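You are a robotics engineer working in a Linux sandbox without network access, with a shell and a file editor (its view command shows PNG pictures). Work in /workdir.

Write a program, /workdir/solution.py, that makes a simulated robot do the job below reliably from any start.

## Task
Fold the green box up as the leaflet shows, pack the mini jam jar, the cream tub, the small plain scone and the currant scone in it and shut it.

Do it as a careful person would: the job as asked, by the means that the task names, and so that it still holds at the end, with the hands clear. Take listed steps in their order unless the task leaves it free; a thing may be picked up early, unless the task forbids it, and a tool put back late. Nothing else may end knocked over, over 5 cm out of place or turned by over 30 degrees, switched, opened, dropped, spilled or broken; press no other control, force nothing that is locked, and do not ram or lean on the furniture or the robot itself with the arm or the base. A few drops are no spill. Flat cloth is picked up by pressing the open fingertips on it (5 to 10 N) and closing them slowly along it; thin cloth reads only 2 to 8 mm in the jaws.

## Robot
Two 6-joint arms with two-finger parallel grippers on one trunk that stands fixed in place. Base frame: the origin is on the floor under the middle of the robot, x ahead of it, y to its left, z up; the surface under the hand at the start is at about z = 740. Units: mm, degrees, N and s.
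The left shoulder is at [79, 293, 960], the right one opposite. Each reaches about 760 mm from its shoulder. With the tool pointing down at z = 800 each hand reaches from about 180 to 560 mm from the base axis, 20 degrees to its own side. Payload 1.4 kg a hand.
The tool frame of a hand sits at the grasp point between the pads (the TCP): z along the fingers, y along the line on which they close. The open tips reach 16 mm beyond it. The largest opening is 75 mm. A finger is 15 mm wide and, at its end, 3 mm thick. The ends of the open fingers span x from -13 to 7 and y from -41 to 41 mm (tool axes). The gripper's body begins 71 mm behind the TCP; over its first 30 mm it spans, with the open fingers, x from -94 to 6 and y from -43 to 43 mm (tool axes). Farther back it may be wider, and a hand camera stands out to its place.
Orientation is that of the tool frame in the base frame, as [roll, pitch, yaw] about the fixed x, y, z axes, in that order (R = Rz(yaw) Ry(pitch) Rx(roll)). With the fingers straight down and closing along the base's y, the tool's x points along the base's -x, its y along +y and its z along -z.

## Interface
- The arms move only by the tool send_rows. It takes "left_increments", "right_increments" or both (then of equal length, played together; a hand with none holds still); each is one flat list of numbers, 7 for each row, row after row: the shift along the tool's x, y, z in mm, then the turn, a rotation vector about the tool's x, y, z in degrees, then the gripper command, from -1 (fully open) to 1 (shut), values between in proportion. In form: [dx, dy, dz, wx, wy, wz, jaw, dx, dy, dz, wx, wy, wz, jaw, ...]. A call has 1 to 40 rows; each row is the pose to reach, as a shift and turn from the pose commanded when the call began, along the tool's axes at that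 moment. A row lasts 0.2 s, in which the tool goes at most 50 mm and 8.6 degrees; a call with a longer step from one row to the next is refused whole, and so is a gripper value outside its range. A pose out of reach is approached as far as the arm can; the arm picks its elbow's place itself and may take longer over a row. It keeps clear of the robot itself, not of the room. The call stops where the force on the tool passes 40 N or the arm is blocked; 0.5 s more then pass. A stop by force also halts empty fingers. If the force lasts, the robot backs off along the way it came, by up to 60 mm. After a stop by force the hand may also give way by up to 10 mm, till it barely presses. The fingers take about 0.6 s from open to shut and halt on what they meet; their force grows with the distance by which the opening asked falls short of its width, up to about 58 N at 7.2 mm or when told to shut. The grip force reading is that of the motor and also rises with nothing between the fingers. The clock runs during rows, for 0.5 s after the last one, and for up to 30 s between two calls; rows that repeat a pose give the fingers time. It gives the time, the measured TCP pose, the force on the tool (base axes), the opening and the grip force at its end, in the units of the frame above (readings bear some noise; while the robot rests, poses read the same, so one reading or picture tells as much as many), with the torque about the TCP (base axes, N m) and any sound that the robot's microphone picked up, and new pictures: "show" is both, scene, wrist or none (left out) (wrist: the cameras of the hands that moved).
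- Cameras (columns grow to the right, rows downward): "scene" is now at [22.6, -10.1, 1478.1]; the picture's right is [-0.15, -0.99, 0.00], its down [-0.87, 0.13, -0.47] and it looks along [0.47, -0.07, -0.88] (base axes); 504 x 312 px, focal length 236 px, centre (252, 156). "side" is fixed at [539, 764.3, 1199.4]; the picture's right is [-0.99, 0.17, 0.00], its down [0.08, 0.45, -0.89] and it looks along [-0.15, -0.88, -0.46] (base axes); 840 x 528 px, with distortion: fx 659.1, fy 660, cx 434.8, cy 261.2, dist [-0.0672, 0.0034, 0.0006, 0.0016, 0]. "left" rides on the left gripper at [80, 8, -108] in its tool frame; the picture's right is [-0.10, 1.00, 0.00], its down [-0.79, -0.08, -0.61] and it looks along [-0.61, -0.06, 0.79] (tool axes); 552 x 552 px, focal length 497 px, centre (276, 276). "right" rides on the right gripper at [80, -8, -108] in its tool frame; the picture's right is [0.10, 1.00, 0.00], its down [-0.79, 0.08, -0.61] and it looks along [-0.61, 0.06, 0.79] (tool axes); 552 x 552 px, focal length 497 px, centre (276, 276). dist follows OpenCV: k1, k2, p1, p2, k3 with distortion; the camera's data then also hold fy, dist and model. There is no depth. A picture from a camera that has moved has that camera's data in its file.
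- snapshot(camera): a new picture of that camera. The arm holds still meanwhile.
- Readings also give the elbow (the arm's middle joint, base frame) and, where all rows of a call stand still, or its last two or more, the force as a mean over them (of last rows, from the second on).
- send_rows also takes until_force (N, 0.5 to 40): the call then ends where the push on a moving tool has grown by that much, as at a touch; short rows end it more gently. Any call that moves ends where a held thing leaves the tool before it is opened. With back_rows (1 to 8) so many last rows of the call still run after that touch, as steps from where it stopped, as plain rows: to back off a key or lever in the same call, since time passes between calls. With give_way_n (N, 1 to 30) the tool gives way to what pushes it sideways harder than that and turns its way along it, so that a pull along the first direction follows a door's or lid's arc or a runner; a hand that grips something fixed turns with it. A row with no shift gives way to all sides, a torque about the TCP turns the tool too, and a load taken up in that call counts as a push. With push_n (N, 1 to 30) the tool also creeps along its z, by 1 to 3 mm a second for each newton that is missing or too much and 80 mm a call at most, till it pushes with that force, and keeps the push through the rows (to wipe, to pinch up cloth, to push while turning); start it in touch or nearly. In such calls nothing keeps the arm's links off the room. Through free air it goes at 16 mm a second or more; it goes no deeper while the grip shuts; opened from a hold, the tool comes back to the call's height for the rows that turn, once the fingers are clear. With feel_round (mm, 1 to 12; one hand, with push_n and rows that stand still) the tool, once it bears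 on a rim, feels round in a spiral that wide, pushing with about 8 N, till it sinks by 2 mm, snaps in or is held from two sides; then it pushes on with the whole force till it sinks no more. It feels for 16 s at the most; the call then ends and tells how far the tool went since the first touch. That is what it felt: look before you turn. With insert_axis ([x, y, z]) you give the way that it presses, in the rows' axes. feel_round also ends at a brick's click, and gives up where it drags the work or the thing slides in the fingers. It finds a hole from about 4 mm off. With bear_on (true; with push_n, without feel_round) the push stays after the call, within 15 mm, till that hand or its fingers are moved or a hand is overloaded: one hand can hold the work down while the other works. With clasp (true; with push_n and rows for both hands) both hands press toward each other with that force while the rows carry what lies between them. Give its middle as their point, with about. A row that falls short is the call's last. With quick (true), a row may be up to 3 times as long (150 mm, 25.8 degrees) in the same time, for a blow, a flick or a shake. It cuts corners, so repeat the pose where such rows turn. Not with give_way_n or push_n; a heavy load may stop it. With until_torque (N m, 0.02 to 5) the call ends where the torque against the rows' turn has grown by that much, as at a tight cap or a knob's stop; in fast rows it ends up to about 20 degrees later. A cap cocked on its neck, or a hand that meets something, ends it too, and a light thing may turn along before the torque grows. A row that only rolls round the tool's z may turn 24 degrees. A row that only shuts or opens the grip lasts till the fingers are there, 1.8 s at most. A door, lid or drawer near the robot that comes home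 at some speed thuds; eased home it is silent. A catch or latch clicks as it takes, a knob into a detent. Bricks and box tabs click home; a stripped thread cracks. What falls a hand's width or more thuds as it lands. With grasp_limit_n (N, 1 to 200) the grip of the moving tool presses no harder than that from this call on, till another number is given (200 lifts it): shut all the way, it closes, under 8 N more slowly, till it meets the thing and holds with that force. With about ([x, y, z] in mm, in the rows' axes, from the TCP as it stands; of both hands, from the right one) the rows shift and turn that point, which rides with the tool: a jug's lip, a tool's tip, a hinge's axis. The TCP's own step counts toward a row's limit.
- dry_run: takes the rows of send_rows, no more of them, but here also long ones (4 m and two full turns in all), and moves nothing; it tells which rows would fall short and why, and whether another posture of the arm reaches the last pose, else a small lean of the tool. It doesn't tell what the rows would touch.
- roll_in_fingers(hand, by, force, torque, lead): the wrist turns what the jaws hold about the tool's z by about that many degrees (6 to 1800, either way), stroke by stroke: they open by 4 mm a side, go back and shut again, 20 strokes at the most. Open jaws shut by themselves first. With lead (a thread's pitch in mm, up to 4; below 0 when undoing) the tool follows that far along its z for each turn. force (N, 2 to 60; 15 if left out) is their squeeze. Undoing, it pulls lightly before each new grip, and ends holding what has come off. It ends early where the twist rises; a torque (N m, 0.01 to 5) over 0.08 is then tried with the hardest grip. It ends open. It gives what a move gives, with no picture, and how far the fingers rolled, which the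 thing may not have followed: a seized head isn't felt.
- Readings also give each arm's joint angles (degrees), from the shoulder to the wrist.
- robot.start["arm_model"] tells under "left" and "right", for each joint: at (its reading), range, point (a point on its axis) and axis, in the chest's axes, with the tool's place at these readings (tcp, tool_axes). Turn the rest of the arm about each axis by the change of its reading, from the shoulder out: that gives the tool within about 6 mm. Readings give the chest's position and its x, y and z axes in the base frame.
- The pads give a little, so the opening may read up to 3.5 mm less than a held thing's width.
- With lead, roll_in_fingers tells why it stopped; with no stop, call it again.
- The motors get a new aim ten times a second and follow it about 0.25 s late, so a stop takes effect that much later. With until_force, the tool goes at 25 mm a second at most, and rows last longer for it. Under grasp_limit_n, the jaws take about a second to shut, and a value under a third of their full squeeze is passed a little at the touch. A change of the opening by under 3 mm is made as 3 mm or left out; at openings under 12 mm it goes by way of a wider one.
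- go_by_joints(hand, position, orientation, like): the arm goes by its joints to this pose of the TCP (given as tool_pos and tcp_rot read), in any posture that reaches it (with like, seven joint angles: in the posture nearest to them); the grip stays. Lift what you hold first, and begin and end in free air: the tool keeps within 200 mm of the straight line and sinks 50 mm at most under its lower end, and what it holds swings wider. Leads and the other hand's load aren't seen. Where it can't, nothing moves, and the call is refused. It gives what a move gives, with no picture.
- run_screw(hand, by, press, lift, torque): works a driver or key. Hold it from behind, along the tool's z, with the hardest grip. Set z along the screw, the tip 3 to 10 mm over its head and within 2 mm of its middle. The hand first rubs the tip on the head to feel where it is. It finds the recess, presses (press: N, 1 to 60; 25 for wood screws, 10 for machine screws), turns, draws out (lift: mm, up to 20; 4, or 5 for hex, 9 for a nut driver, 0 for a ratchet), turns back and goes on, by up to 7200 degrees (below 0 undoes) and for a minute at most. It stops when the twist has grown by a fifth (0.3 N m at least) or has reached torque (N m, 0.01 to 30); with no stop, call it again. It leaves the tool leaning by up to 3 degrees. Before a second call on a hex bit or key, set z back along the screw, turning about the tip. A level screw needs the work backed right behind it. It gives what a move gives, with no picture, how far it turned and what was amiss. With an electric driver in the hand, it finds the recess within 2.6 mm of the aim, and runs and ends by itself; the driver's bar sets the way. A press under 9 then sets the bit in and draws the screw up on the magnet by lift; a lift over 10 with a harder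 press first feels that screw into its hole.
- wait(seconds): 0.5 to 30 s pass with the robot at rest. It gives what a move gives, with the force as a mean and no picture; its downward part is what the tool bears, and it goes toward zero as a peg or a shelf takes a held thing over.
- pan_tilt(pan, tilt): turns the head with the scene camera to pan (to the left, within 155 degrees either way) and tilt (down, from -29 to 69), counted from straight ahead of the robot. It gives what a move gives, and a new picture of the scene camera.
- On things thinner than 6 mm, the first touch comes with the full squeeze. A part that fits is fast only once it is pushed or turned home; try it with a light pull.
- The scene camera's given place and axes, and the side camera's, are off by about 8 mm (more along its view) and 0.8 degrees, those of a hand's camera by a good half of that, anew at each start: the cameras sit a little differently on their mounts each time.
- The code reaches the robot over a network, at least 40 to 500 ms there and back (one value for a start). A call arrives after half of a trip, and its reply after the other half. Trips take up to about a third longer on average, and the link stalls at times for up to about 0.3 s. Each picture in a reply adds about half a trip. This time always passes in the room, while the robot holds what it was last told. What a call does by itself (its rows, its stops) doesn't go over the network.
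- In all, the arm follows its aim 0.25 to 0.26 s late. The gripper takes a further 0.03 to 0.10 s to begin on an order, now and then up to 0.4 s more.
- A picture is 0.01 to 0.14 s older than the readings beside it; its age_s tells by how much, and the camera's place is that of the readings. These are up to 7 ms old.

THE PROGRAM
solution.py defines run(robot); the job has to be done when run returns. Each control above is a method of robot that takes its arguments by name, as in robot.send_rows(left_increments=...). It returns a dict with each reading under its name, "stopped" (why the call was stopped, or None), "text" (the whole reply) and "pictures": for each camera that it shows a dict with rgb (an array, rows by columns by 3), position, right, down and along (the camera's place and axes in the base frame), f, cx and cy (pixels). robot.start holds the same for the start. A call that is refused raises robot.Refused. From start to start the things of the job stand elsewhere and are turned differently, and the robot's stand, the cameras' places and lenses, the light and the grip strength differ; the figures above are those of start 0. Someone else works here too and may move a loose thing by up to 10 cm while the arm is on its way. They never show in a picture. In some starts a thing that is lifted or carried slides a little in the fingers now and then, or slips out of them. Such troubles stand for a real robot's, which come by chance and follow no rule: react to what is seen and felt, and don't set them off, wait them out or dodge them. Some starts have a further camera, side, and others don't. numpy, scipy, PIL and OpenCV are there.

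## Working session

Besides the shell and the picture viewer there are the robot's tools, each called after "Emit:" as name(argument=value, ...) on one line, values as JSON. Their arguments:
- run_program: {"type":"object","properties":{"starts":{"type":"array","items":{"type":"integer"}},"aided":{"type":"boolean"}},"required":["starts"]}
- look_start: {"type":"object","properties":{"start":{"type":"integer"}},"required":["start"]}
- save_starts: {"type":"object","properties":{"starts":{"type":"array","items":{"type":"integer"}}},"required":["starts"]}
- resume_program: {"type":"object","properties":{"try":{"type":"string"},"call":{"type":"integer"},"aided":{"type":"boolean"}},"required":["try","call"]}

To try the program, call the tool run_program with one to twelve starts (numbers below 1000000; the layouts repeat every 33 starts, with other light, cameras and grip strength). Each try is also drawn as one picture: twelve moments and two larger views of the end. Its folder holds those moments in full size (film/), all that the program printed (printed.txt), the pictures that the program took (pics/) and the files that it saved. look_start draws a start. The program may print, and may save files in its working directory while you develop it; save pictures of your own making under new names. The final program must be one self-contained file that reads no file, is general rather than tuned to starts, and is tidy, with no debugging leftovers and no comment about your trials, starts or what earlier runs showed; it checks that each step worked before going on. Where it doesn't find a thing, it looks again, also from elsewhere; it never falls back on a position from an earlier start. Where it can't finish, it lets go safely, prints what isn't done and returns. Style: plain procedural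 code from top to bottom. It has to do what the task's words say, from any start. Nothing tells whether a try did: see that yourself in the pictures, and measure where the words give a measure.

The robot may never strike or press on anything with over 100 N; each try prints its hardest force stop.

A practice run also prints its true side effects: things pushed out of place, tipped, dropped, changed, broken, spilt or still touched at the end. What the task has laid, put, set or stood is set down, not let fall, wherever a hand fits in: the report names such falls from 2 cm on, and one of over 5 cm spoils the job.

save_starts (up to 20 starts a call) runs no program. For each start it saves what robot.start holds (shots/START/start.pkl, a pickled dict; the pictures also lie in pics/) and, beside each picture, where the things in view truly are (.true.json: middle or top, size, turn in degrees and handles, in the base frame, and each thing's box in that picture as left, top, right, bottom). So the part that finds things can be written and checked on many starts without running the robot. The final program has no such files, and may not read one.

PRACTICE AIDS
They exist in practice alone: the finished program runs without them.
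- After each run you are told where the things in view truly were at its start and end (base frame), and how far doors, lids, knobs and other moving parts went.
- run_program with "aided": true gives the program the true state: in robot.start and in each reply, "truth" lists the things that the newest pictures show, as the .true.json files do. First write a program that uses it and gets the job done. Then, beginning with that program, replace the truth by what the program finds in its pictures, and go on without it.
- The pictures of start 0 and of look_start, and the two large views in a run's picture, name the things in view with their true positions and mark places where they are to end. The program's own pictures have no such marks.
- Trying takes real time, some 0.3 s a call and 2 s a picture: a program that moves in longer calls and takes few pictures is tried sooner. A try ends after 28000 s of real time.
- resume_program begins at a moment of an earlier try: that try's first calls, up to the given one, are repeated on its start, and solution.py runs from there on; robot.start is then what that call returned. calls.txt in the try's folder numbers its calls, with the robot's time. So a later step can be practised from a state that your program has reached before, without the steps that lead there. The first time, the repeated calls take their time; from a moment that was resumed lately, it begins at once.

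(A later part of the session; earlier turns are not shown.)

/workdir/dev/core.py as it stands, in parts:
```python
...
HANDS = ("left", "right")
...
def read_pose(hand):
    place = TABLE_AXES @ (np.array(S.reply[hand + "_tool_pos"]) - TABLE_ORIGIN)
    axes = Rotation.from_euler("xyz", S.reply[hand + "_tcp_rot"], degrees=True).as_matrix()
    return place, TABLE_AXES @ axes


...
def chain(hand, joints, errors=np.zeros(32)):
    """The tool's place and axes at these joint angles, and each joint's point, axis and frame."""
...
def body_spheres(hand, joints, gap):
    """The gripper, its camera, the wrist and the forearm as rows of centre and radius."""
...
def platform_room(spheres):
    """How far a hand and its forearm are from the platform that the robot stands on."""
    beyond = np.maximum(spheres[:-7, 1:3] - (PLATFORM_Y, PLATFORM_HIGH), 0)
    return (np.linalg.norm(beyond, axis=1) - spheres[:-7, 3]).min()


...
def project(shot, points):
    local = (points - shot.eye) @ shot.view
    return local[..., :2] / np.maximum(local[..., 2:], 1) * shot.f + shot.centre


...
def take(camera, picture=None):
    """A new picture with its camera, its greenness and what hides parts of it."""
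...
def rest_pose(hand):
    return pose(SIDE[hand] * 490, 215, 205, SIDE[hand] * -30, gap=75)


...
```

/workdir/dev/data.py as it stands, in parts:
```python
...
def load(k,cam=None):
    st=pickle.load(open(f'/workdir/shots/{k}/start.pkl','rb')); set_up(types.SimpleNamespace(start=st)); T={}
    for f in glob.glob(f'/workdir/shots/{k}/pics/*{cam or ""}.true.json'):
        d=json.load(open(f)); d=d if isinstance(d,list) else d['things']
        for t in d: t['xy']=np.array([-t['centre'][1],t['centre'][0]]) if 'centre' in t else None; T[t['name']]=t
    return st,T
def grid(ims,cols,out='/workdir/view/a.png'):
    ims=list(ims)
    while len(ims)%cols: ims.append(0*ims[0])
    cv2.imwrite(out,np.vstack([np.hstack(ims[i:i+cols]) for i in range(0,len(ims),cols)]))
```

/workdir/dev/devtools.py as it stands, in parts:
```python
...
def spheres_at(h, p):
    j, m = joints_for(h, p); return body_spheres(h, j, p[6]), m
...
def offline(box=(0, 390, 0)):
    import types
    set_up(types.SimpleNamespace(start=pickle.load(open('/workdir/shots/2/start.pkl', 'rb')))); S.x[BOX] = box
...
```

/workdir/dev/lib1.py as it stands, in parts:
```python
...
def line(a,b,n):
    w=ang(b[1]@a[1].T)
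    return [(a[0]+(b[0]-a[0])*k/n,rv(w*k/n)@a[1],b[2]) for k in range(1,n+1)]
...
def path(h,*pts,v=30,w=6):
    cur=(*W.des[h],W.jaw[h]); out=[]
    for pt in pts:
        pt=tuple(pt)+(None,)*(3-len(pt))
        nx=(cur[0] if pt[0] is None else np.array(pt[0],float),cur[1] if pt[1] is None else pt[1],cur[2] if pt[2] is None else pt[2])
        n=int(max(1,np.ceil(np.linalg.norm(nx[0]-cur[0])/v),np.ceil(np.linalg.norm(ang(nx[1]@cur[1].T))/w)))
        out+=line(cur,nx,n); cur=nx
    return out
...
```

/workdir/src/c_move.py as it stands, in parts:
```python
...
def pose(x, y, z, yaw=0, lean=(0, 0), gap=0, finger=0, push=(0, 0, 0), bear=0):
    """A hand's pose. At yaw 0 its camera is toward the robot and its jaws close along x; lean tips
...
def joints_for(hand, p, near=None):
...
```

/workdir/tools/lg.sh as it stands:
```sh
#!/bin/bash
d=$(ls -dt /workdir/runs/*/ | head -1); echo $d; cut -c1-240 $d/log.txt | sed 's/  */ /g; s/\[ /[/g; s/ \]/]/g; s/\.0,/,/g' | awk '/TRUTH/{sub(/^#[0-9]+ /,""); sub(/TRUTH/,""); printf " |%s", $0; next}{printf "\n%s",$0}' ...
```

Emit:
run_program(starts=[29,22,11,1], aided=true)

```text
start 29: the program ran to its end; ended at 59 s after 28 calls; force stops 0; side effects: none; picture: runs/087_start29/film.png
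truly, at the start (base frame, mm): green box middle [471.0, 192.0, 742.0], turned -47.0 degrees; mini jam jar middle [352.0, -271.0, 761.0], turned -131.0 degrees; green box inside top [474.0, 195.0, 744.0], turned -47.0 degrees; cream tub middle [219.0, 62.0, 757.0], turned 8.0 degrees; small plain scone middle [273.0, 431.0, 758.0], turned -168.0 degrees; currant scone middle [447.0, 449.0, 758.0], turned 175.0 degrees; green box left inner wall middle [329.0, 345.0, 742.0], turned to 0.1 degrees (shut 90.0, open 0.0); green box left wall top middle [353.0, 319.0, 742.0], turned to 0.1 degrees (shut 90.0, open 0.0); green box left outer wall middle [378.0, 292.0, 742.0], turned to 0.2 degrees (shut 90.0, open 0.0); green box left front ear middle [316.0, 222.0, 742.0], turned to -0.0 degrees (shut 90.0, open 0.0); striped candy cane middle [299.0, 534.0, 786.0], turned -90.0 degrees; green box front wall middle [402.0, 128.0, 743.0], turned to 0.0 degrees (shut 90.0, open 0.0); green box left back ear middle [453.0, 349.0, 742.0], turned to 0.2 degrees (shut 90.0, open 0.0); gingerbread chimney middle [399.0, 537.0, 784.0], turned -90.0 degrees; pointed fir biscuit middle [349.0, 572.0, 791.0], turned -90.0 degrees; green box right front ear middle [490.0, 35.0, 744.0], turned to 1.2 degrees (shut 90.0, open 0.0)
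truly, at the end (base frame, mm): green box middle [471.0, 192.0, 742.0], turned -47.0 degrees; mini jam jar middle [352.0, -271.0, 761.0], turned -131.0 degrees; green box inside top [474.0, 195.0, 744.0], turned -47.0 degrees; cream tub middle [219.0, 62.0, 757.0], turned 8.0 degrees; small plain scone middle [273.0, 431.0, 758.0], turned -168.0 degrees; currant scone middle [447.0, 449.0, 758.0], turned 175.0 degrees; striped candy cane middle [299.0, 534.0, 786.0], turned -90.0 degrees; pointed fir biscuit middle [349.0, 572.0, 791.0], turned -90.0 degrees; gingerbread fence middle [299.0, 618.0, 770.0], turned -90.0 degrees; gingerbread chimney middle [399.0, 537.0, 784.0], turned -90.0 degrees; flat-topped fir biscuit middle [349.0, 668.0, 785.0], turned -90.0 degrees; green box left inner wall middle [329.0, 345.0, 742.0], turned to 0.1 degrees (shut 90.0, open 0.0); red door biscuit middle [299.0, 701.0, 777.0], turned -90.0 degrees; gingerbread side wall middle [399.0, 651.0, 784.0], turned -90.0 degrees; slotted biscuit stand middle [399.0, 620.0, 751.0], turned -90.0 degrees; green box left wall top middle [353.0, 319.0, 742.0], turned to 0.1 degrees (shut 90.0, open 0.0)
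truly, parts that move: green box left inner wall turns from 90 (shut) to 0 (open) degrees: 0.1 at the start, 0.1 to 0.1 on the way, 0.1 at the end; green box left wall top turns from 90 (shut) to 0 (open) degrees: 0.1 at the start, 0.1 to 0.1 on the way, 0.1 at the end; green box left outer wall turns from 90 (shut) to 0 (open) degrees: 0.2 at the start, 0.2 to 0.2 on the way, 0.2 at the end; green box left front ear turns from 90 (shut) to 0 (open) degrees: -0 at the start, -0 to -0 on the way, -0 at the end; green box front wall turns from 90 (shut) to 0 (open) degrees: 0 at the start, 0 to 0 on the way, 0 at the end; green box left back ear turns from 90 (shut) to 0 (open) degrees: 0.2 at the start, 0.2 to 0.2 on the way, 0.2 at the end; green box right front ear turns from 90 (shut) to 0 (open) degrees: 1.2 at the start, 1.2 to 1.2 on the way, 1.2 at the end; green box back wall turns from 90 (shut) to 0 (open) degrees: 0.1 at the start, 0.1 to 0.1 on the way, 0.1 at the end
Not done: the box is not laid out, folded, packed, shut. Reason: the right hand does not reach [-141.  449.  130.].

start 22: the program ran to its end; ended at 234 s after 113 calls; force stops 0; side effects: none; picture: runs/087_start22/film.png
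truly, at the start (base frame, mm): green box middle [401.0, 99.0, 741.0], turned -122.0 degrees; mini jam jar middle [558.0, -284.0, 761.0], turned 166.0 degrees; green box inside top [405.0, 97.0, 743.0], turned -122.0 degrees; cream tub middle [392.0, -247.0, 757.0], turned 117.0 degrees; small plain scone middle [406.0, 359.0, 758.0], turned -127.0 degrees; currant scone middle [661.0, 426.0, 758.0], turned 3.0 degrees; striped candy cane middle [399.0, 484.0, 786.0], turned -90.0 degrees; gingerbread fence middle [399.0, 568.0, 770.0], turned -90.0 degrees; red door biscuit middle [399.0, 651.0, 777.0], turned -90.0 degrees; pointed fir biscuit middle [449.0, 522.0, 791.0], turned -90.0 degrees; flat-topped fir biscuit middle [449.0, 618.0, 785.0], turned -90.0 degrees; green box right inner wall middle [291.0, -78.0, 741.0], turned to 0.0 degrees (shut 90.0, open 0.0); green box right wall top middle [310.0, -48.0, 741.0], turned to 0.0 degrees (shut 90.0, open 0.0); green box right outer wall middle [329.0, -17.0, 741.0], turned to 0.0 degrees (shut 90.0, open 0.0); green box right front ear middle [255.0, 40.0, 741.0], turned to -0.0 degrees (shut 90.0, open 0.0); gingerbread side wall middle [499.0, 601.0, 784.0], turned -90.0 degrees
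truly, at the end (base frame, mm): green box middle [389.0, 7.0, 742.0], turned -88.0 degrees; mini jam jar middle [549.0, -362.0, 761.0], turned 156.0 degrees; green box inside top [393.0, 8.0, 743.0], turned -88.0 degrees; cream tub middle [383.0, -430.0, 757.0], turned 87.0 degrees; small plain scone middle [559.0, 356.0, 758.0], turned -130.0 degrees; currant scone middle [661.0, 426.0, 758.0], turned 3.0 degrees; striped candy cane middle [399.0, 484.0, 786.0], turned -90.0 degrees; gingerbread fence middle [399.0, 568.0, 770.0], turned -90.0 degrees; pointed fir biscuit middle [449.0, 522.0, 791.0], turned -90.0 degrees; red door biscuit middle [399.0, 651.0, 777.0], turned -90.0 degrees; flat-topped fir biscuit middle [449.0, 618.0, 785.0], turned -90.0 degrees; gingerbread chimney middle [499.0, 487.0, 784.0], turned -90.0 degrees; gingerbread side wall middle [499.0, 601.0, 784.0], turned -90.0 degrees; slotted biscuit stand middle [499.0, 570.0, 751.0], turned -90.0 degrees; gingerbread roof panel middle [549.0, 570.0, 798.0], turned -90.0 degrees; green box left inner wall middle [382.0, 216.0, 742.0], turned to 0.1 degrees (shut 90.0, open 0.0)
truly, parts that move: green box right inner wall turns from 90 (shut) to 0 (open) degrees: 0 at the start, 0 to 0 on the way, -0 at the end; green box right wall top turns from 90 (shut) to 0 (open) degrees: 0 at the start, 0 to 0.5 on the way, 0.4 at the end; green box right outer wall turns from 90 (shut) to 0 (open) degrees: 0 at the start, -0.1 to 0.1 on the way, 0 at the end; green box right front ear turns from 90 (shut) to 0 (open) degrees: -0 at the start, -0 to -0 on the way, 0 at the end; green box right back ear turns from 90 (shut) to 0 (open) degrees: 0 at the start, 0 to 4.8 on the way, 4.8 at the end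; green box left front ear turns from 90 (shut) to 0 (open) degrees: -0 at the start, -0 to -0 on the way, 0 at the end; green box front wall turns from 90 (shut) to 0 (open) degrees: 0 at the start, 0 to 0.1 on the way, 0.1 at the end; green box back wall turns from 90 (shut) to 0 (open) degrees: -0 at the start, -0 to 0.1 on the way, -0 at the end
Not done: the box is not folded, packed, shut. Reason: the right hand does not reach [148. 494.  40.].

start 11: the program ran to its end; ended at 179 s after 78 calls; force stops 0; side effects: none; picture: runs/087_start11/film.png
truly, at the start (base frame, mm): green box middle [327.0, -141.0, 742.0], turned -129.0 degrees; mini jam jar middle [515.0, -304.0, 764.0], turned 146.0 degrees; green box inside top [330.0, -144.0, 743.0], turned -129.0 degrees; cream tub middle [368.0, -336.0, 760.0], turned 103.0 degrees; small plain scone middle [402.0, 213.0, 758.0], turned 104.0 degrees; currant scone middle [385.0, 293.0, 758.0], turned 158.0 degrees; green box left front ear middle [335.0, 16.0, 741.0], turned to -0.0 degrees (shut 90.0, open 0.0); green box front wall middle [254.0, -82.0, 741.0], turned to 0.0 degrees (shut 90.0, open 0.0); green box left outer wall middle [413.0, -35.0, 742.0], turned to -0.0 degrees (shut 90.0, open 0.0); green box left wall top middle [436.0, -7.0, 742.0], turned to -0.0 degrees (shut 90.0, open 0.0); green box left inner wall middle [458.0, 21.0, 742.0], turned to -0.0 degrees (shut 90.0, open 0.0); green box right front ear middle [174.0, -182.0, 741.0], turned to 0.0 degrees (shut 90.0, open 0.0); green box left back ear middle [480.0, -101.0, 741.0], turned to 0.0 degrees (shut 90.0, open 0.0); green box right lid wing middle [400.0, -350.0, 741.0], turned to -0.0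 degrees (shut 90.0, open 0.0); green box back wall middle [401.0, -201.0, 741.0], turned to -0.0 degrees (shut 90.0, open 0.0); green box right outer wall middle [241.0, -248.0, 742.0], turned to 0.0 degrees (shut 90.0, open 0.0)
truly, at the end (base frame, mm): green box middle [327.0, -142.0, 742.0], turned -129.0 degrees; mini jam jar middle [509.0, -442.0, 761.0], turned 129.0 degrees; green box inside top [330.0, -144.0, 743.0], turned -129.0 degrees; cream tub middle [361.0, -431.0, 757.0], turned 86.0 degrees; small plain scone middle [402.0, 213.0, 758.0], turned 104.0 degrees; currant scone middle [304.0, 294.0, 758.0], turned 159.0 degrees; gingerbread fence middle [299.0, 468.0, 770.0], turned -90.0 degrees; red door biscuit middle [299.0, 551.0, 777.0], turned -90.0 degrees; striped candy cane middle [299.0, 384.0, 786.0], turned -90.0 degrees; flat-topped fir biscuit middle [349.0, 518.0, 785.0], turned -90.0 degrees; pointed fir biscuit middle [349.0, 422.0, 791.0], turned -90.0 degrees; gingerbread side wall middle [399.0, 501.0, 784.0], turned -90.0 degrees; gingerbread chimney middle [399.0, 387.0, 784.0], turned -90.0 degrees; slotted biscuit stand middle [399.0, 470.0, 751.0], turned -90.0 degrees; gingerbread roof panel middle [449.0, 470.0, 798.0], turned -90.0 degrees; green box right inner wall middle [196.0, -304.0, 742.0], turned to -0.0 degrees (shut 90.0, open 0.0)
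truly, parts that move: green box left front ear turns from 90 (shut) to 0 (open) degrees: -0 at the start, -0 to -0 on the way, -0 at the end; green box front wall turns from 90 (shut) to 0 (open) degrees: 0 at the start, 0 to 0 on the way, 0 at the end; green box left outer wall turns from 90 (shut) to 0 (open) degrees: -0 at the start, -0 to -0 on the way, -0 at the end; green box left wall top turns from 90 (shut) to 0 (open) degrees: -0 at the start, -0 to -0 on the way, -0 at the end; green box left inner wall turns from 90 (shut) to 0 (open) degrees: -0 at the start, -0 to -0 on the way, -0 at the end; green box right front ear turns from 90 (shut) to 0 (open) degrees: 0 at the start, 0 to 0 on the way, 0 at the end; green box left back ear turns from 90 (shut) to 0 (open) degrees: 0 at the start, 0 to 0 on the way, 0 at the end; green box right lid wing turns from 90 (shut) to 0 (open) degrees: -0 at the start, -0 to -0 on the way, 0 at the end
Not done: the box is not laid out, folded, packed, shut. Reason: the left hand does not reach [-348.  567.  160.].

start 1: the program ran to its end; ended at 66 s after 30 calls; force stops 0; side effects: none; picture: runs/087_start1/film.png
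truly, at the start (base frame, mm): green box middle [499.0, 203.0, 742.0], turned 135.0 degrees; mini jam jar middle [411.0, -196.0, 761.0], turned 112.0 degrees; green box inside top [496.0, 201.0, 743.0], turned 135.0 degrees; cream tub middle [520.0, -319.0, 757.0], turned -59.0 degrees; small plain scone middle [421.0, 407.0, 758.0], turned -68.0 degrees; currant scone middle [651.0, 391.0, 758.0], turned 141.0 degrees; green box right back ear middle [342.0, 226.0, 742.0], turned to -0.0 degrees (shut 90.0, open 0.0); green box right lid wing middle [283.0, 151.0, 742.0], turned to -0.0 degrees (shut 90.0, open 0.0); green box tuck flap middle [304.0, 6.0, 742.0], turned to 0.0 degrees (shut 90.0, open 0.0); green box right outer wall middle [401.0, 299.0, 742.0], turned to 0.0 degrees (shut 90.0, open 0.0); green box right wall top middle [375.0, 325.0, 742.0], turned to -0.0 degrees (shut 90.0, open 0.0); green box right inner wall middle [350.0, 350.0, 742.0], turned to -0.0 degrees (shut 90.0, open 0.0); green box left lid wing middle [450.0, -13.0, 742.0], turned to -0.0 degrees (shut 90.0, open 0.0); green box back wall middle [432.0, 136.0, 742.0], turned to 0.0 degrees (shut 90.0, open 0.0); green box lid middle [367.0, 70.0, 742.0], turned to -0.0 degrees (shut 90.0, open 0.0); green box right front ear middle [473.0, 359.0, 742.0], turned to -0.0 degrees (shut 90.0, open 0.0)
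truly, at the end (base frame, mm): green box middle [499.0, 203.0, 742.0], turned 135.0 degrees; mini jam jar middle [411.0, -196.0, 761.0], turned 112.0 degrees; green box inside top [496.0, 201.0, 743.0], turned 135.0 degrees; cream tub middle [520.0, -319.0, 757.0], turned -59.0 degrees; small plain scone middle [421.0, 407.0, 758.0], turned -68.0 degrees; currant scone middle [651.0, 391.0, 758.0], turned 141.0 degrees; striped candy cane middle [349.0, 484.0, 786.0], turned -90.0 degrees; gingerbread fence middle [349.0, 568.0, 770.0], turned -90.0 degrees; pointed fir biscuit middle [399.0, 522.0, 791.0], turned -90.0 degrees; red door biscuit middle [349.0, 651.0, 777.0], turned -90.0 degrees; flat-topped fir biscuit middle [399.0, 618.0, 785.0], turned -90.0 degrees; gingerbread chimney middle [449.0, 487.0, 784.0], turned -90.0 degrees; green box right inner wall middle [350.0, 350.0, 742.0], turned to -0.0 degrees (shut 90.0, open 0.0); gingerbread side wall middle [449.0, 601.0, 784.0], turned -90.0 degrees; green box right wall top middle [375.0, 325.0, 742.0], turned to -0.0 degrees (shut 90.0, open 0.0); slotted biscuit stand middle [449.0, 570.0, 751.0], turned -90.0 degrees
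truly, parts that move: green box right back ear turns from 90 (shut) to 0 (open) degrees: -0 at the start, -0 to -0 on the way, -0 at the end; green box right lid wing turns from 90 (shut) to 0 (open) degrees: -0 at the start, -0 to -0 on the way, -0 at the end; green box tuck flap turns from 90 (shut) to 0 (open) degrees: 0 at the start, 0 to 0 on the way, 0 at the end; green box right outer wall turns from 90 (shut) to 0 (open) degrees: 0 at the start, 0 to 0 on the way, 0 at the end; green box right wall top turns from 90 (shut) to 0 (open) degrees: -0 at the start, -0 to -0 on the way, -0 at the end; green box right inner wall turns from 90 (shut) to 0 (open) degrees: -0 at the start, -0 to -0 on the way, -0 at the end; green box left lid wing turns from 90 (shut) to 0 (open) degrees: -0 at the start, -0 to -0 on the way, -0 at the end; green box back wall turns from 90 (shut) to 0 (open) degrees: 0 at the start, 0 to 0 on the way, 0 at the end
Not done: the box is not laid out, folded, packed, shut. Reason: the right hand does not reach [-105.  419.  130.].
```

```bash
cd /workdir; for d in $(ls -d runs/*/ | tail -4); do echo $d; grep -h 'FAILED\|SAVED\|STOP' $d/log.txt | cut -c1-250 | tr '\n' ';'; echo; done
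```

```text
runs/087_start1/
#27 FAILED <run_path>.Failed: the right hand does not reach [-105.  419.  130.] ['run:1984', 'get_ready:1232', 'calibrate:946', 'look_from:925', 'travel:878', 'move:440', 'move_both:417', 'plan_rows:402'];#27 SAVED failed;
runs/087_start11/
#30 SAVED cal;#71 FAILED <run_path>.Failed: the left hand does not reach [-348.  567.  160.] ['run:1984', 'get_ready:1241', 'bring_blank:1220', 'clear_site:1182', 'park:1165', 'carry:1091', 'bring:1078', 'move:440', 'move_both:417', 'plan_rows:402'];#71 SAVED failed;
runs/087_start22/
#30 SAVED cal;#78 STOP stopped in row 14 (right hand): the arm was blocked; the commanded pose is now the measured one [];#93 SAVED laid_out;#109 FAILED <run_path>.Failed: the right hand does not reach [148. 494.  40.] ['run:1984', 'fold_box:1656', 'start_back_wall:1467', 'draw_up_ear:1394', 'move:440', 'move_both:417', 'plan_rows:402'];#109 SAVED failed;#113 STOP stopped in row 14 (right hand): the arm was blocked; the commanded pose is now the measured one [];
runs/087_start29/
#20 STOP None ["right hand out of reach, approached as far as the arm can: row 5 (row 5: the arm can't take that pose from this posture; short by 11.0 mm and 6.0 degrees)"];#25 FAILED <run_path>.Failed: the right hand does not reach [-141.  449.  130.] ['run:1984', 'get_ready:1232', 'calibrate:946', 'look_from:925', 'travel:878', 'move:440', 'move_both:417', 'plan_rows:402'];#25 SAVED failed;#28 STOP stopped in row 29 (right hand): the arm was blocked (forearm on something outside); the commanded pose is now the measured one [];
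```

```bash
cd /workdir && cat dev/data.py | head -50; cat dev/fake.py | head -60; for s in 29 22; do cut -c1-200 runs/087_start$s/log.txt | sed 's/  */ /g' | grep -v 'spotted\|close ' | tail -32; done; python3 -c "
import pickle;d=pickle.load(open('shots/2/start.pkl','rb'));print(d['arm_model']['right']['range'],d['arm_model']['left']['range'])"
```

```text
import json,glob,pickle,os,types,sys
sys.path.insert(0,'/workdir/dev')
from core import *
STARTS=sorted(map(int,os.listdir('/workdir/shots')))
def load(k,cam=None):
    st=pickle.load(open(f'/workdir/shots/{k}/start.pkl','rb')); set_up(types.SimpleNamespace(start=st)); T={}
    for f in glob.glob(f'/workdir/shots/{k}/pics/*{cam or ""}.true.json'):
        d=json.load(open(f)); d=d if isinstance(d,list) else d['things']
        for t in d: t['xy']=np.array([-t['centre'][1],t['centre'][0]]) if 'centre' in t else None; T[t['name']]=t
    return st,T
def grid(ims,cols,out='/workdir/view/a.png'):
    ims=list(ims)
    while len(ims)%cols: ims.append(0*ims[0])
    cv2.imwrite(out,np.vstack([np.hstack(ims[i:i+cols]) for i in range(0,len(ims),cols)]))
"""kinematic stand-in to check reach of an experiment before a real try"""
import sys; sys.path.insert(0,'/workdir/dev')
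import pickle,numpy as np,runpy,os,types
os.chdir('/workdir/view'); G=runpy.run_path('/workdir/solution.py'); g=G['run'].__globals__; S=g['S']
st=pickle.load(open('/workdir/shots/2/start.pkl','rb')); st['truth']=[dict(name='green box',centre=[388,-44,742],yaw=-90,tilt=0)]
def call(name,**kw):
    S.calls+=1
    if name=='send_rows':
        for h in g['HANDS']:
            if h+'_increments' in kw:
                a=np.r_[[np.zeros(7)],np.reshape(kw[h+'_increments'],(-1,7))]
                if np.linalg.norm(np.diff(a[:,:3],axis=0),axis=1).max()>50: print('LONG ROW',S.calls)
                r=[g['turn'](v) for v in a[:,3:6]]
                if max(np.linalg.norm(g['turn_vector'](p.T@q)) for p,q in zip(r,r[1:]))>8.6: print('BIG TURN',S.calls)
        sp=[g['body_spheres'](h,S.arm[h].joints,S.arm[h].goal[6]) for h in g['HANDS']]; c=g['clear_arms'](*sp)
        if c<10: print('ARMS',S.calls,c)
        if min(map(g['platform_clear'],sp))<15: print('PLATFORM',S.calls,list(map(g['platform_clear'],sp)))
    return dict(stopped=None,text='',pictures=st['pictures'])
g.update(call=call,cheat=lambda *a,**k:0,tip=lambda h:S.arm[h].goal[:3],take=lambda *a,**k:None,fit_box=lambda *a,**k:{},fit_fingertips=lambda s:False,state=lambda *a:0,truth=lambda *a:0,save=lambda n:0,estimate=lambda *a:0,read_joints=lambda h:getattr(S.arm[h],'joints',np.array(st[h+'_joint angles'])[g['JOINTS']]))
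g["TRUTH"].update({"green box "+n+w:dict(now=10) for n in g["NAMES"] for w in (""," wall")}); g["log"]=lambda *a:0
g['expect_crease']=g['expect_crease']; g['cheat']=lambda *a,**k:[S.x.__setitem__(g['CREASE'][n],v) for n,v in eval(os.environ.get('C','{}')).items()]
g['run'](types.SimpleNamespace(start=st)); print('fake ok',S.calls)
#2 EXTRA {'the right forearm leant on something, up to 22 N': '', 'stopped (right hand)': 'the arm was blocked; the commanded pose is now the measured one'}
#4 CMP [-194.6 481.5 43.3] d[-2.6 10.5 0.3]
#6 fingertips left [116.8 217. 396.4 193. ] [0.3 0.2 0.3 0.1] [-4.6 4.8 4.2 -0.3 -0.1 -0.1]
#7 CMP [-196.8 481.8 43.3] d[-4.8 10.8 0.3]
#9 CMP [-196.8 481.8 43.3] d[-4.8 10.8 0.3]
#11 CMP [-196.7 482.7 43.1] d[-4.7 11.7 0.1]
#13 CMP [-196.2 482.8 43.2] d[-4.2 11.8 0.2]
#15 CMP [-196.1 483. 43.1] d[-4.1 12. 0.1]
#18 fingertips right [142.3 195. 399.8 229. ] [ 0.3 -2.5 -0.6 2.7] [ 2.9 0.7 -5.1 0.7 0. -1.3]
#19 CMP [-196. 480.6 43.1] d[-4. 9.6 0.1]
#20 STOP None ["right hand out of reach, approached as far as the arm can: row 5 (row 5: the arm can't take that pose from this posture; short by 11.0 mm and 6.0 degrees)"]
#21 CMP [-195.7 480. 43.1] d[-3.7 9. 0.1]
#23 CMP [-195.1 478.9 42.9] d[-3.1 7.9 -0.1]
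#25 CMP [-195.1 478.9 42.9] d[-3.1 7.9 -0.1]
#25 FAILED <run_path>.Failed: the right hand does not reach [-141. 449. 130.] ['run:1984', 'get_ready:1232', 'calibrate:946', 'look_from:925', 'travel:878', 'move:440', 'move_both:417', 'plan_rows:4
#25 SAVED failed
#28 EXTRA {'the right forearm leant on something, up to 12 N': '', 'stopped in row 29 (right hand)': 'the arm was blocked (forearm on something outside); the commanded pose is now the measured one'}
#28 STOP stopped in row 29 (right hand): the arm was blocked (forearm on something outside); the commanded pose is now the measured one []
#59 EXTRA {'the right forearm leant on something, up to 4 N': ''}
#63 EXTRA {'the right forearm leant on something, up to 4 N': ''}
#64 grasp jar 2.5 right 3 22
#66 unsteady 1.9750366163582247
#72 closed jar r tip [236.7 342.2 5.9] err [-0.6 4.7 -6.1] F [ 0.3 -2.6 1.9] gap 42.4 
#73 park jar [356. 568.] 8
#75 put jar r tip [308.8 376.4 6.4] err [ 1.7 2.6 -4.6] F [0.1 0.3 1.3] gap 42.1 
#78 EXTRA {'the right forearm leant on something, up to 19 N': '', 'stopped in row 14 (right hand)': 'the arm was blocked; the commanded pose is now the measured one'}
#78 STOP stopped in row 14 (right hand): the arm was blocked; the commanded pose is now the measured one []
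#83 dragged [-102.4 411.8 -31.6] -> [-51.2 405.9 -15.8]
#84 EXTRA {'the right forearm leant on something, up to 10 N': ''}
#85 CMP [-39.2 405.9 -12.6] d[-4.2 10.9 0.4]
#87 EXTRA {'the right forearm leant on something, up to 10 N': ''}
#90 dragged [-39.2 405.9 -12.6] -> [ 0. 400. -0.]
#91 EXTRA {'the right forearm leant on something, up to 9 N': ''}
#92 CMP [ 7.2 402.2 1.2] d[-3.8 11.2 0.2]
#93 SAVED laid_out
#94 EXTRA {'the right forearm leant on something, up to 9 N': ''}
#95 EXTRA {'the right forearm leant on something, up to 7 N': ''}
#96 EXTRA {'the right forearm leant on something, up to 9 N': ''}
#97 EXTRA {'the right forearm leant on something, up to 8 N': ''}
#99 aligned [-1.5 2.2 -0.5] []
#99 CMP [ 7.4 402.2 1.2] d[-3.6 11.2 0.2]
#101 edge r tip [154.7 90. 3.3] err [-2.7 0.9 2.3] F [ 7.3 -5.4 8.4] gap 0.0 
#103 lifted TRUTH rBaEa=2 (11.0, 391.0, 741.0, 1.0, 0)
#107 aligned [-2.2 1.5 -0.5] []
#107 CMP [ 7. 402. 1.3] d[-4. 11. 0.3] rBaEa=2
#109 edge r tip [154.9 91. 3.2] err [-2.6 1.9 2.2] F [6.9 0.8 8.3] gap 0.0 
#109 FAILED <run_path>.Failed: the right hand does not reach [148. 494. 40.] ['run:1984', 'fold_box:1656', 'start_back_wall:1467', 'draw_up_ear:1394', 'move:440', 'move_both:417', 'plan_rows:402']
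#109 SAVED failed
#113 EXTRA {'the right forearm leant on something, up to 27 N': '', 'stopped in row 14 (right hand)': 'the arm was blocked; the commanded pose is now the measured one'}
#113 STOP stopped in row 14 (right hand): the arm was blocked; the commanded pose is now the measured one []
[[-148.0, 173.0], [-88.0, 118.0], [0.0, 0.0], [2.0, 175.0], [-88.0, 88.0], [2.0, 178.0], [-118.0, 118.0]] [[-148.0, 173.0], [-88.0, 118.0], [0.0, 0.0], [2.0, 175.0], [-88.0, 88.0], [2.0, 178.0], [-118.0, 118.0]]
```

View /workdir/runs/087_start29/film.png

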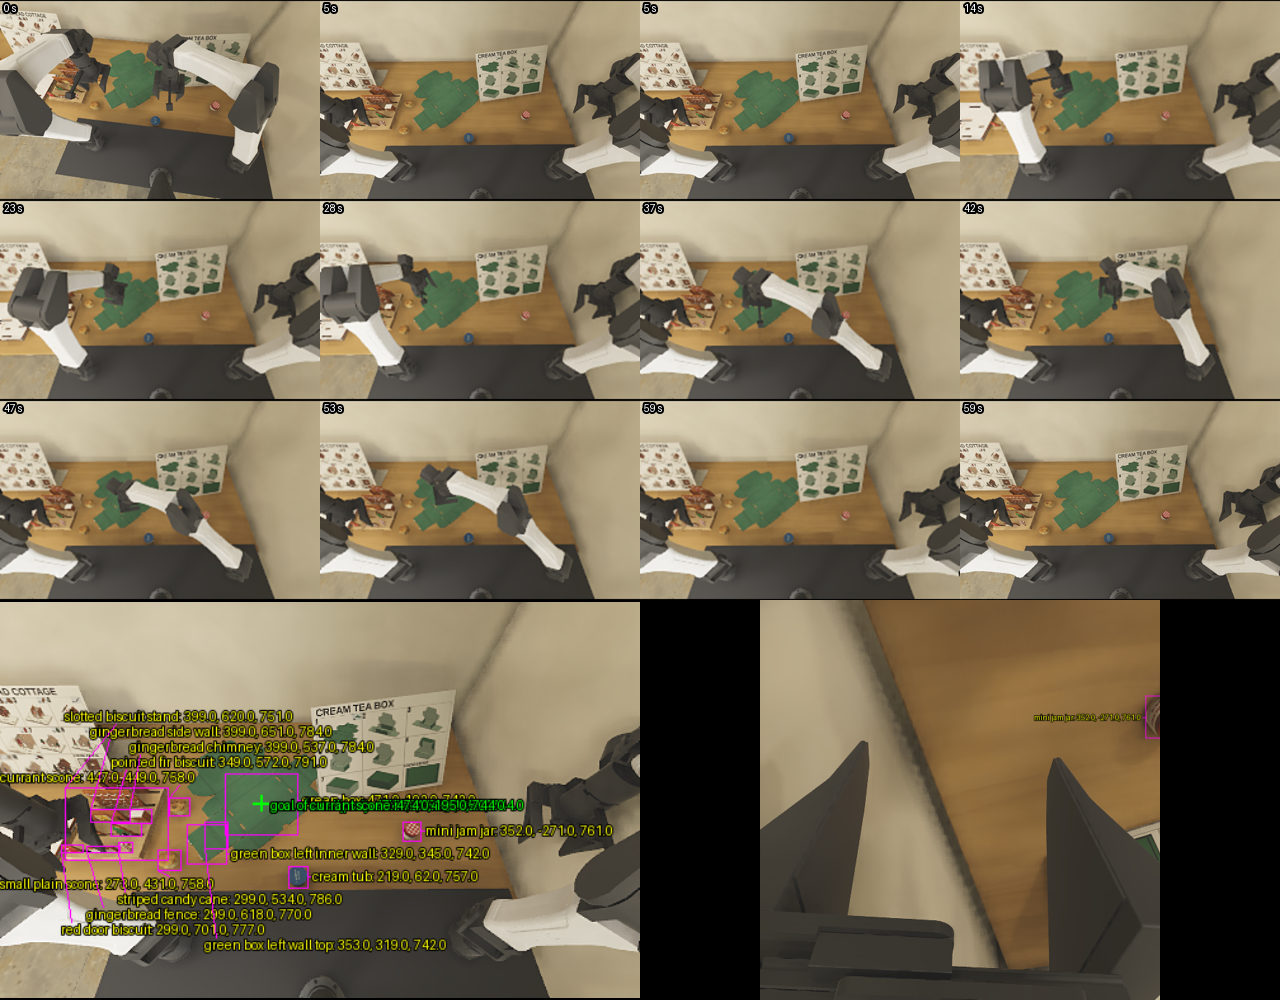

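```bash
cd /workdir && grep -c leant runs/087_*/log.txt; cat > /tmp/t.py <<'E'
import sys; sys.path.insert(0,'/workdir/dev')
from data import *
ims=[]
for k in range(33):
    st,T=load(k); sh=take('scene',st['pictures']['scene'])
    P=np.stack(np.meshgrid(np.arange(-900,1000,6.),np.arange(1000,50,-6.)),-1)
    px=project(sh,np.dstack([P,np.zeros(P.shape[:2])])).astype(np.float32)
    im=cv2.remap(sh.rgb[...,::-1].copy(),px[...,0]-.5,px[...,1]-.5,cv2.INTER_LINEAR)
    for x in (0,500,600,700,800): cv2.line(im,(int((x+900)/6),0),(int((x+900)/6),200),(0,0,255) if x in (0,600) else (255,0,0),1)
    cv2.putText(im,f"{k} {-T['slotted biscuit stand']['centre'][1]:.0f} {T['slotted biscuit stand']['centre'][0]:.0f}" if 'slotted biscuit stand' in T else str(k),(3,14),0,0.5,(0,255,255),1); ims.append(im)
grid(ims,5)
offline()
for h in HANDS:
    sp,m=spheres_at(h,rest_pose(h)); print(h,m,(abs(sp[:,0])+sp[:,3]).max(),sp[(abs(sp[:,0])+sp[:,3]).argmax()],joints_for(h,rest_pose(h)))
E
rm -f view/a.png; python3 /tmp/t.py
```

```text
runs/087_start1/log.txt:0
runs/087_start11/log.txt:0
runs/087_start22/log.txt:20
runs/087_start29/log.txt:2
left 16.789620581641955 599.1909429795024 [-565.2  302.9  386.1   34. ] (array([-47.6,   3.8, 105. ,  71.2,  90. , -17.6]), np.float64(16.789620581641955))
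right 16.812657831421504 599.1750029861917 [565.2 302.9 385.9  34. ] (array([-47.6,   3.8, 105. ,  71.2,  90. , -17.6]), np.float64(16.812657831421504))
```

View /workdir/view/a.png

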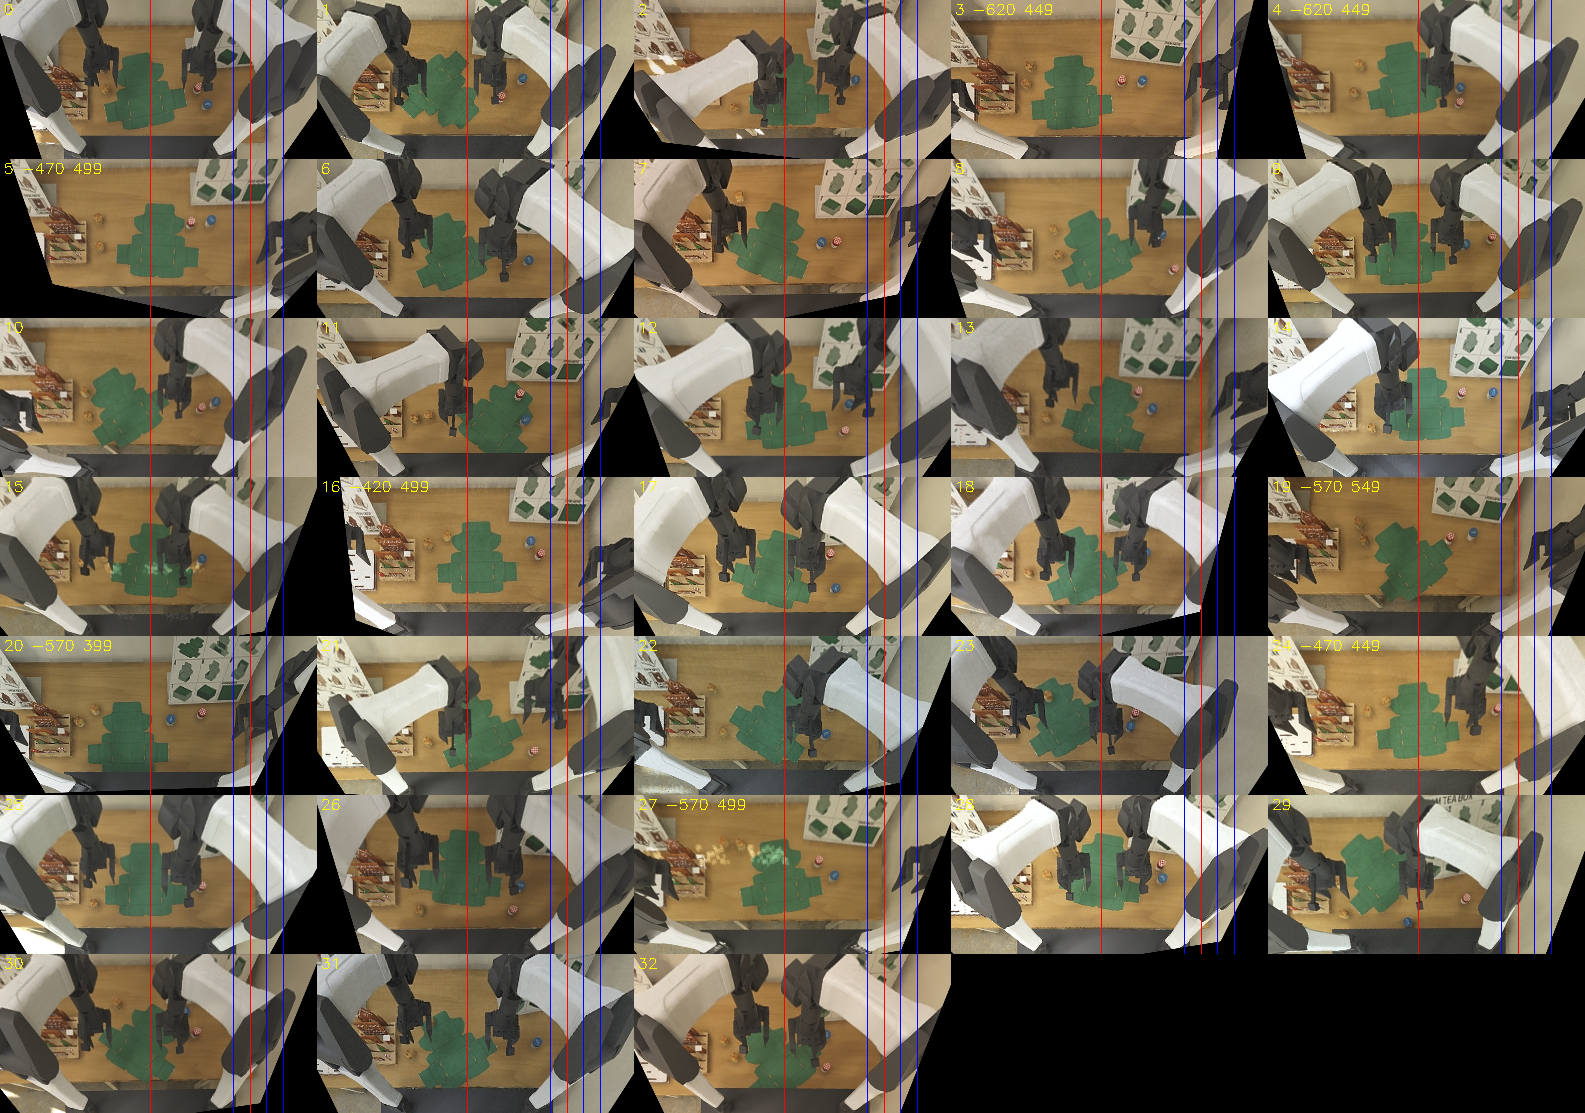

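```bash
cd /workdir
cat > /tmp/t.py <<'E'
import sys; sys.path.insert(0,'/workdir/dev')
from data import *
import collections
c=collections.Counter()
for k in range(33):
    st,T=load(k)
    n=[n for n in T if n=='slotted biscuit stand']
    print(k, T[n[0]]['xy'] if n else None, T[n[0]].get('size') if n else '', np.round([*read_pose('left')[0],*read_pose('right')[0]]), end=' | ' if k%2==0 else '\n')
offline()
for e in (2,8,14,20,30,40):
    j=np.array([0,40,e,40,90,0.]); pl,ax,pts,_,_=chain('right',j); print(e,np.linalg.norm(pts[3]-pts[1]))
for f in sorted(glob.glob('/workdir/runs/08[7]*/failed.pkl'))+['/workdir/runs/076_start2/box.pkl']:
    d=pickle.load(open(f,'rb')); print(f[14:26],d['x'][:6],d['x'][32:38])
# rest pose search
eye=np.array([10,22,738.]); out=[]
for x in range(280,440,20):
  for y in range(100,320,20):
    for z in (200,240,280,320,360):
      for ln in (0,15,30,45):
       for yaw in (-30,0,30):
        p=pose(x,y,z,yaw,(0,-ln),75); j,m=joints_for('right',p)
        if m<14: continue
        sp=body_spheres('right',j,75)
        if (sp[:,0]+sp[:,3]).max()>490 or platform_room(sp)<40: continue
        s=738/(738-sp[:,2]); px=10+(sp[:,0]-sp[:,3]-10)*s; py=22+(sp[:,1]+sp[:,3]-22)*s
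        cov=np.where(py>200,px,2000).min(); out.append((round(cov),x,y,z,ln,yaw,round(m),round((sp[:,0]+sp[:,3]).max())))
for z in (200,240,280,320,360): print(sorted([o for o in out if o[3]==z])[::-1][:4])
E
python3 /tmp/t.py
```

```text
0 None  [-171.  359.  214.  181.  350.  212.] | 1 None  [-229.  322.  216.   82.  324.  216.]
2 None  [-52. 267. 217. 200. 338. 216.] | 3 [-620.  449.] [210.0, 240.0, 22.0] [-598.  242.  213.  388.  304.  209.]
4 [-620.  449.] [210.0, 240.0, 22.0] [-556.  298.  212.   86.  319.  212.] | 5 [-470.  499.] [210.0, 240.0, 22.0] [-454.  268.  260.  473.  257.  270.]
6 None  [-197.  344.  212.  100.  255.  264.] | 7 None  [-195.  342.  233.  493.  346.  212.]
8 None  [-456.  271.  256.  158.  362.  212.] | 9 None  [-126.  309.  212.  126.  308.  212.]
10 None  [-498.  235.  231.   79.  324.  212.] | 11 None  [-37. 270. 213. 574. 274. 212.]
12 None  [-60. 268. 237. 232. 319. 256.] | 13 None  [-156.  360.  211.  457.  268.  278.]
14 None  [-80. 263. 264. 483. 249. 235.] | 15 None  [-201.  342.  212.   96.  320.  212.]
16 [-420.  499.] [210.0, 240.0, 22.0] [-477.  358.  211.  496.  238.  263.] | 17 None  [-161.  292.  272.   70.  265.  259.]
18 None  [-164.  294.  250.   92.  322.  212.] | 19 [-570.  549.] [210.0, 240.0, 22.0] [-475.  253.  240.  510.  339.  212.]
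20 [-570.  399.] [210.0, 240.0, 22.0] [-581.  268.  213.  414.  294.  209.] | 21 None  [-36. 269. 213. 268. 329. 264.]
22 None  [-568.  286.  212.   85.  256.  243.] | 23 None  [-287.  334.  212.   14.  274.  211.]
24 [-470.  449.] [210.0, 240.0, 22.0] [-442.  279.  252.  153.  296.  283.] | 25 None  [-198.  343.  211.   98.  256.  280.]
26 None  [-142.  303.  283.  131.  307.  241.] | 27 [-570.  499.] [210.0, 240.0, 22.0] [-474.  255.  261.  451.  272.  278.]
28 None  [-110.  314.  212.  103.  319.  212.] | 29 None  [-335.  276.  216.   -9.  272.  217.]
30 None  [-209.  339.  211.   79.  326.  212.] | 31 None  [-189.  346.  212.  125.  310.  212.]
32 None  [-122.  309.  248.   79.  263.  258.] | 2 513.5767229218969
8 515.6414825311177
14 516.2936500923417
20 515.5314352332665
30 511.1254439112998
40 502.83160734968254
087_start1/f [ 0.2  0.2  0.  -1.9  0.5 -1.5] [-0.1  0.4  0.2 -1.   0.4  0.6]
087_start11/ [-0.4  0.4 -0.1  0.3  1.9  1.1] [-0.1 -0.   0.2 -3.7  0.9  3.3]
087_start22/ [-0.1  0.2  0.4 -1.3  2.4 -1.2] [-0.2  0.1 -0.3 -4.7 -1.4 -3.3]
087_start29/ [ 0.2 -0.1  0.  -3.1  1.6  1.2] [-0.4  0.3  0.3 -1.2  0.5  0.3]
076_start2/b [-0.1  0.4 -0.4 -2.5  2.1 -2.5] [ 0.2  0.4 -0.3 -2.9  0.8  3.2]
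[(518, 420, 160, 200, 15, 30, 17, 486), (517, 420, 300, 200, 15, 30, 31, 486), (517, 420, 280, 200, 15, 30, 30, 486), (517, 420, 260, 200, 15, 30, 29, 486)]
[(558, 420, 300, 240, 15, 30, 22, 486), (558, 420, 280, 240, 15, 30, 21, 486), (558, 420, 260, 240, 15, 30, 20, 486), (558, 420, 240, 240, 15, 30, 18, 486)]
[(603, 420, 300, 280, 30, 0, 25, 488), (602, 420, 300, 280, 45, 0, 38, 490), (599, 420, 300, 280, 30, 30, 26, 487), (599, 420, 280, 280, 30, 30, 24, 486)]
[(660, 420, 300, 320, 30, 0, 17, 488), (659, 420, 300, 320, 45, 0, 30, 490), (654, 420, 300, 320, 30, 30, 17, 486), (654, 420, 280, 320, 30, 30, 15, 486)]
[(728, 420, 300, 360, 45, 0, 22, 490), (713, 420, 300, 360, 45, 30, 23, 486), (713, 420, 280, 360, 45, 30, 20, 487), (713, 420, 260, 360, 45, 30, 16, 487)]
```

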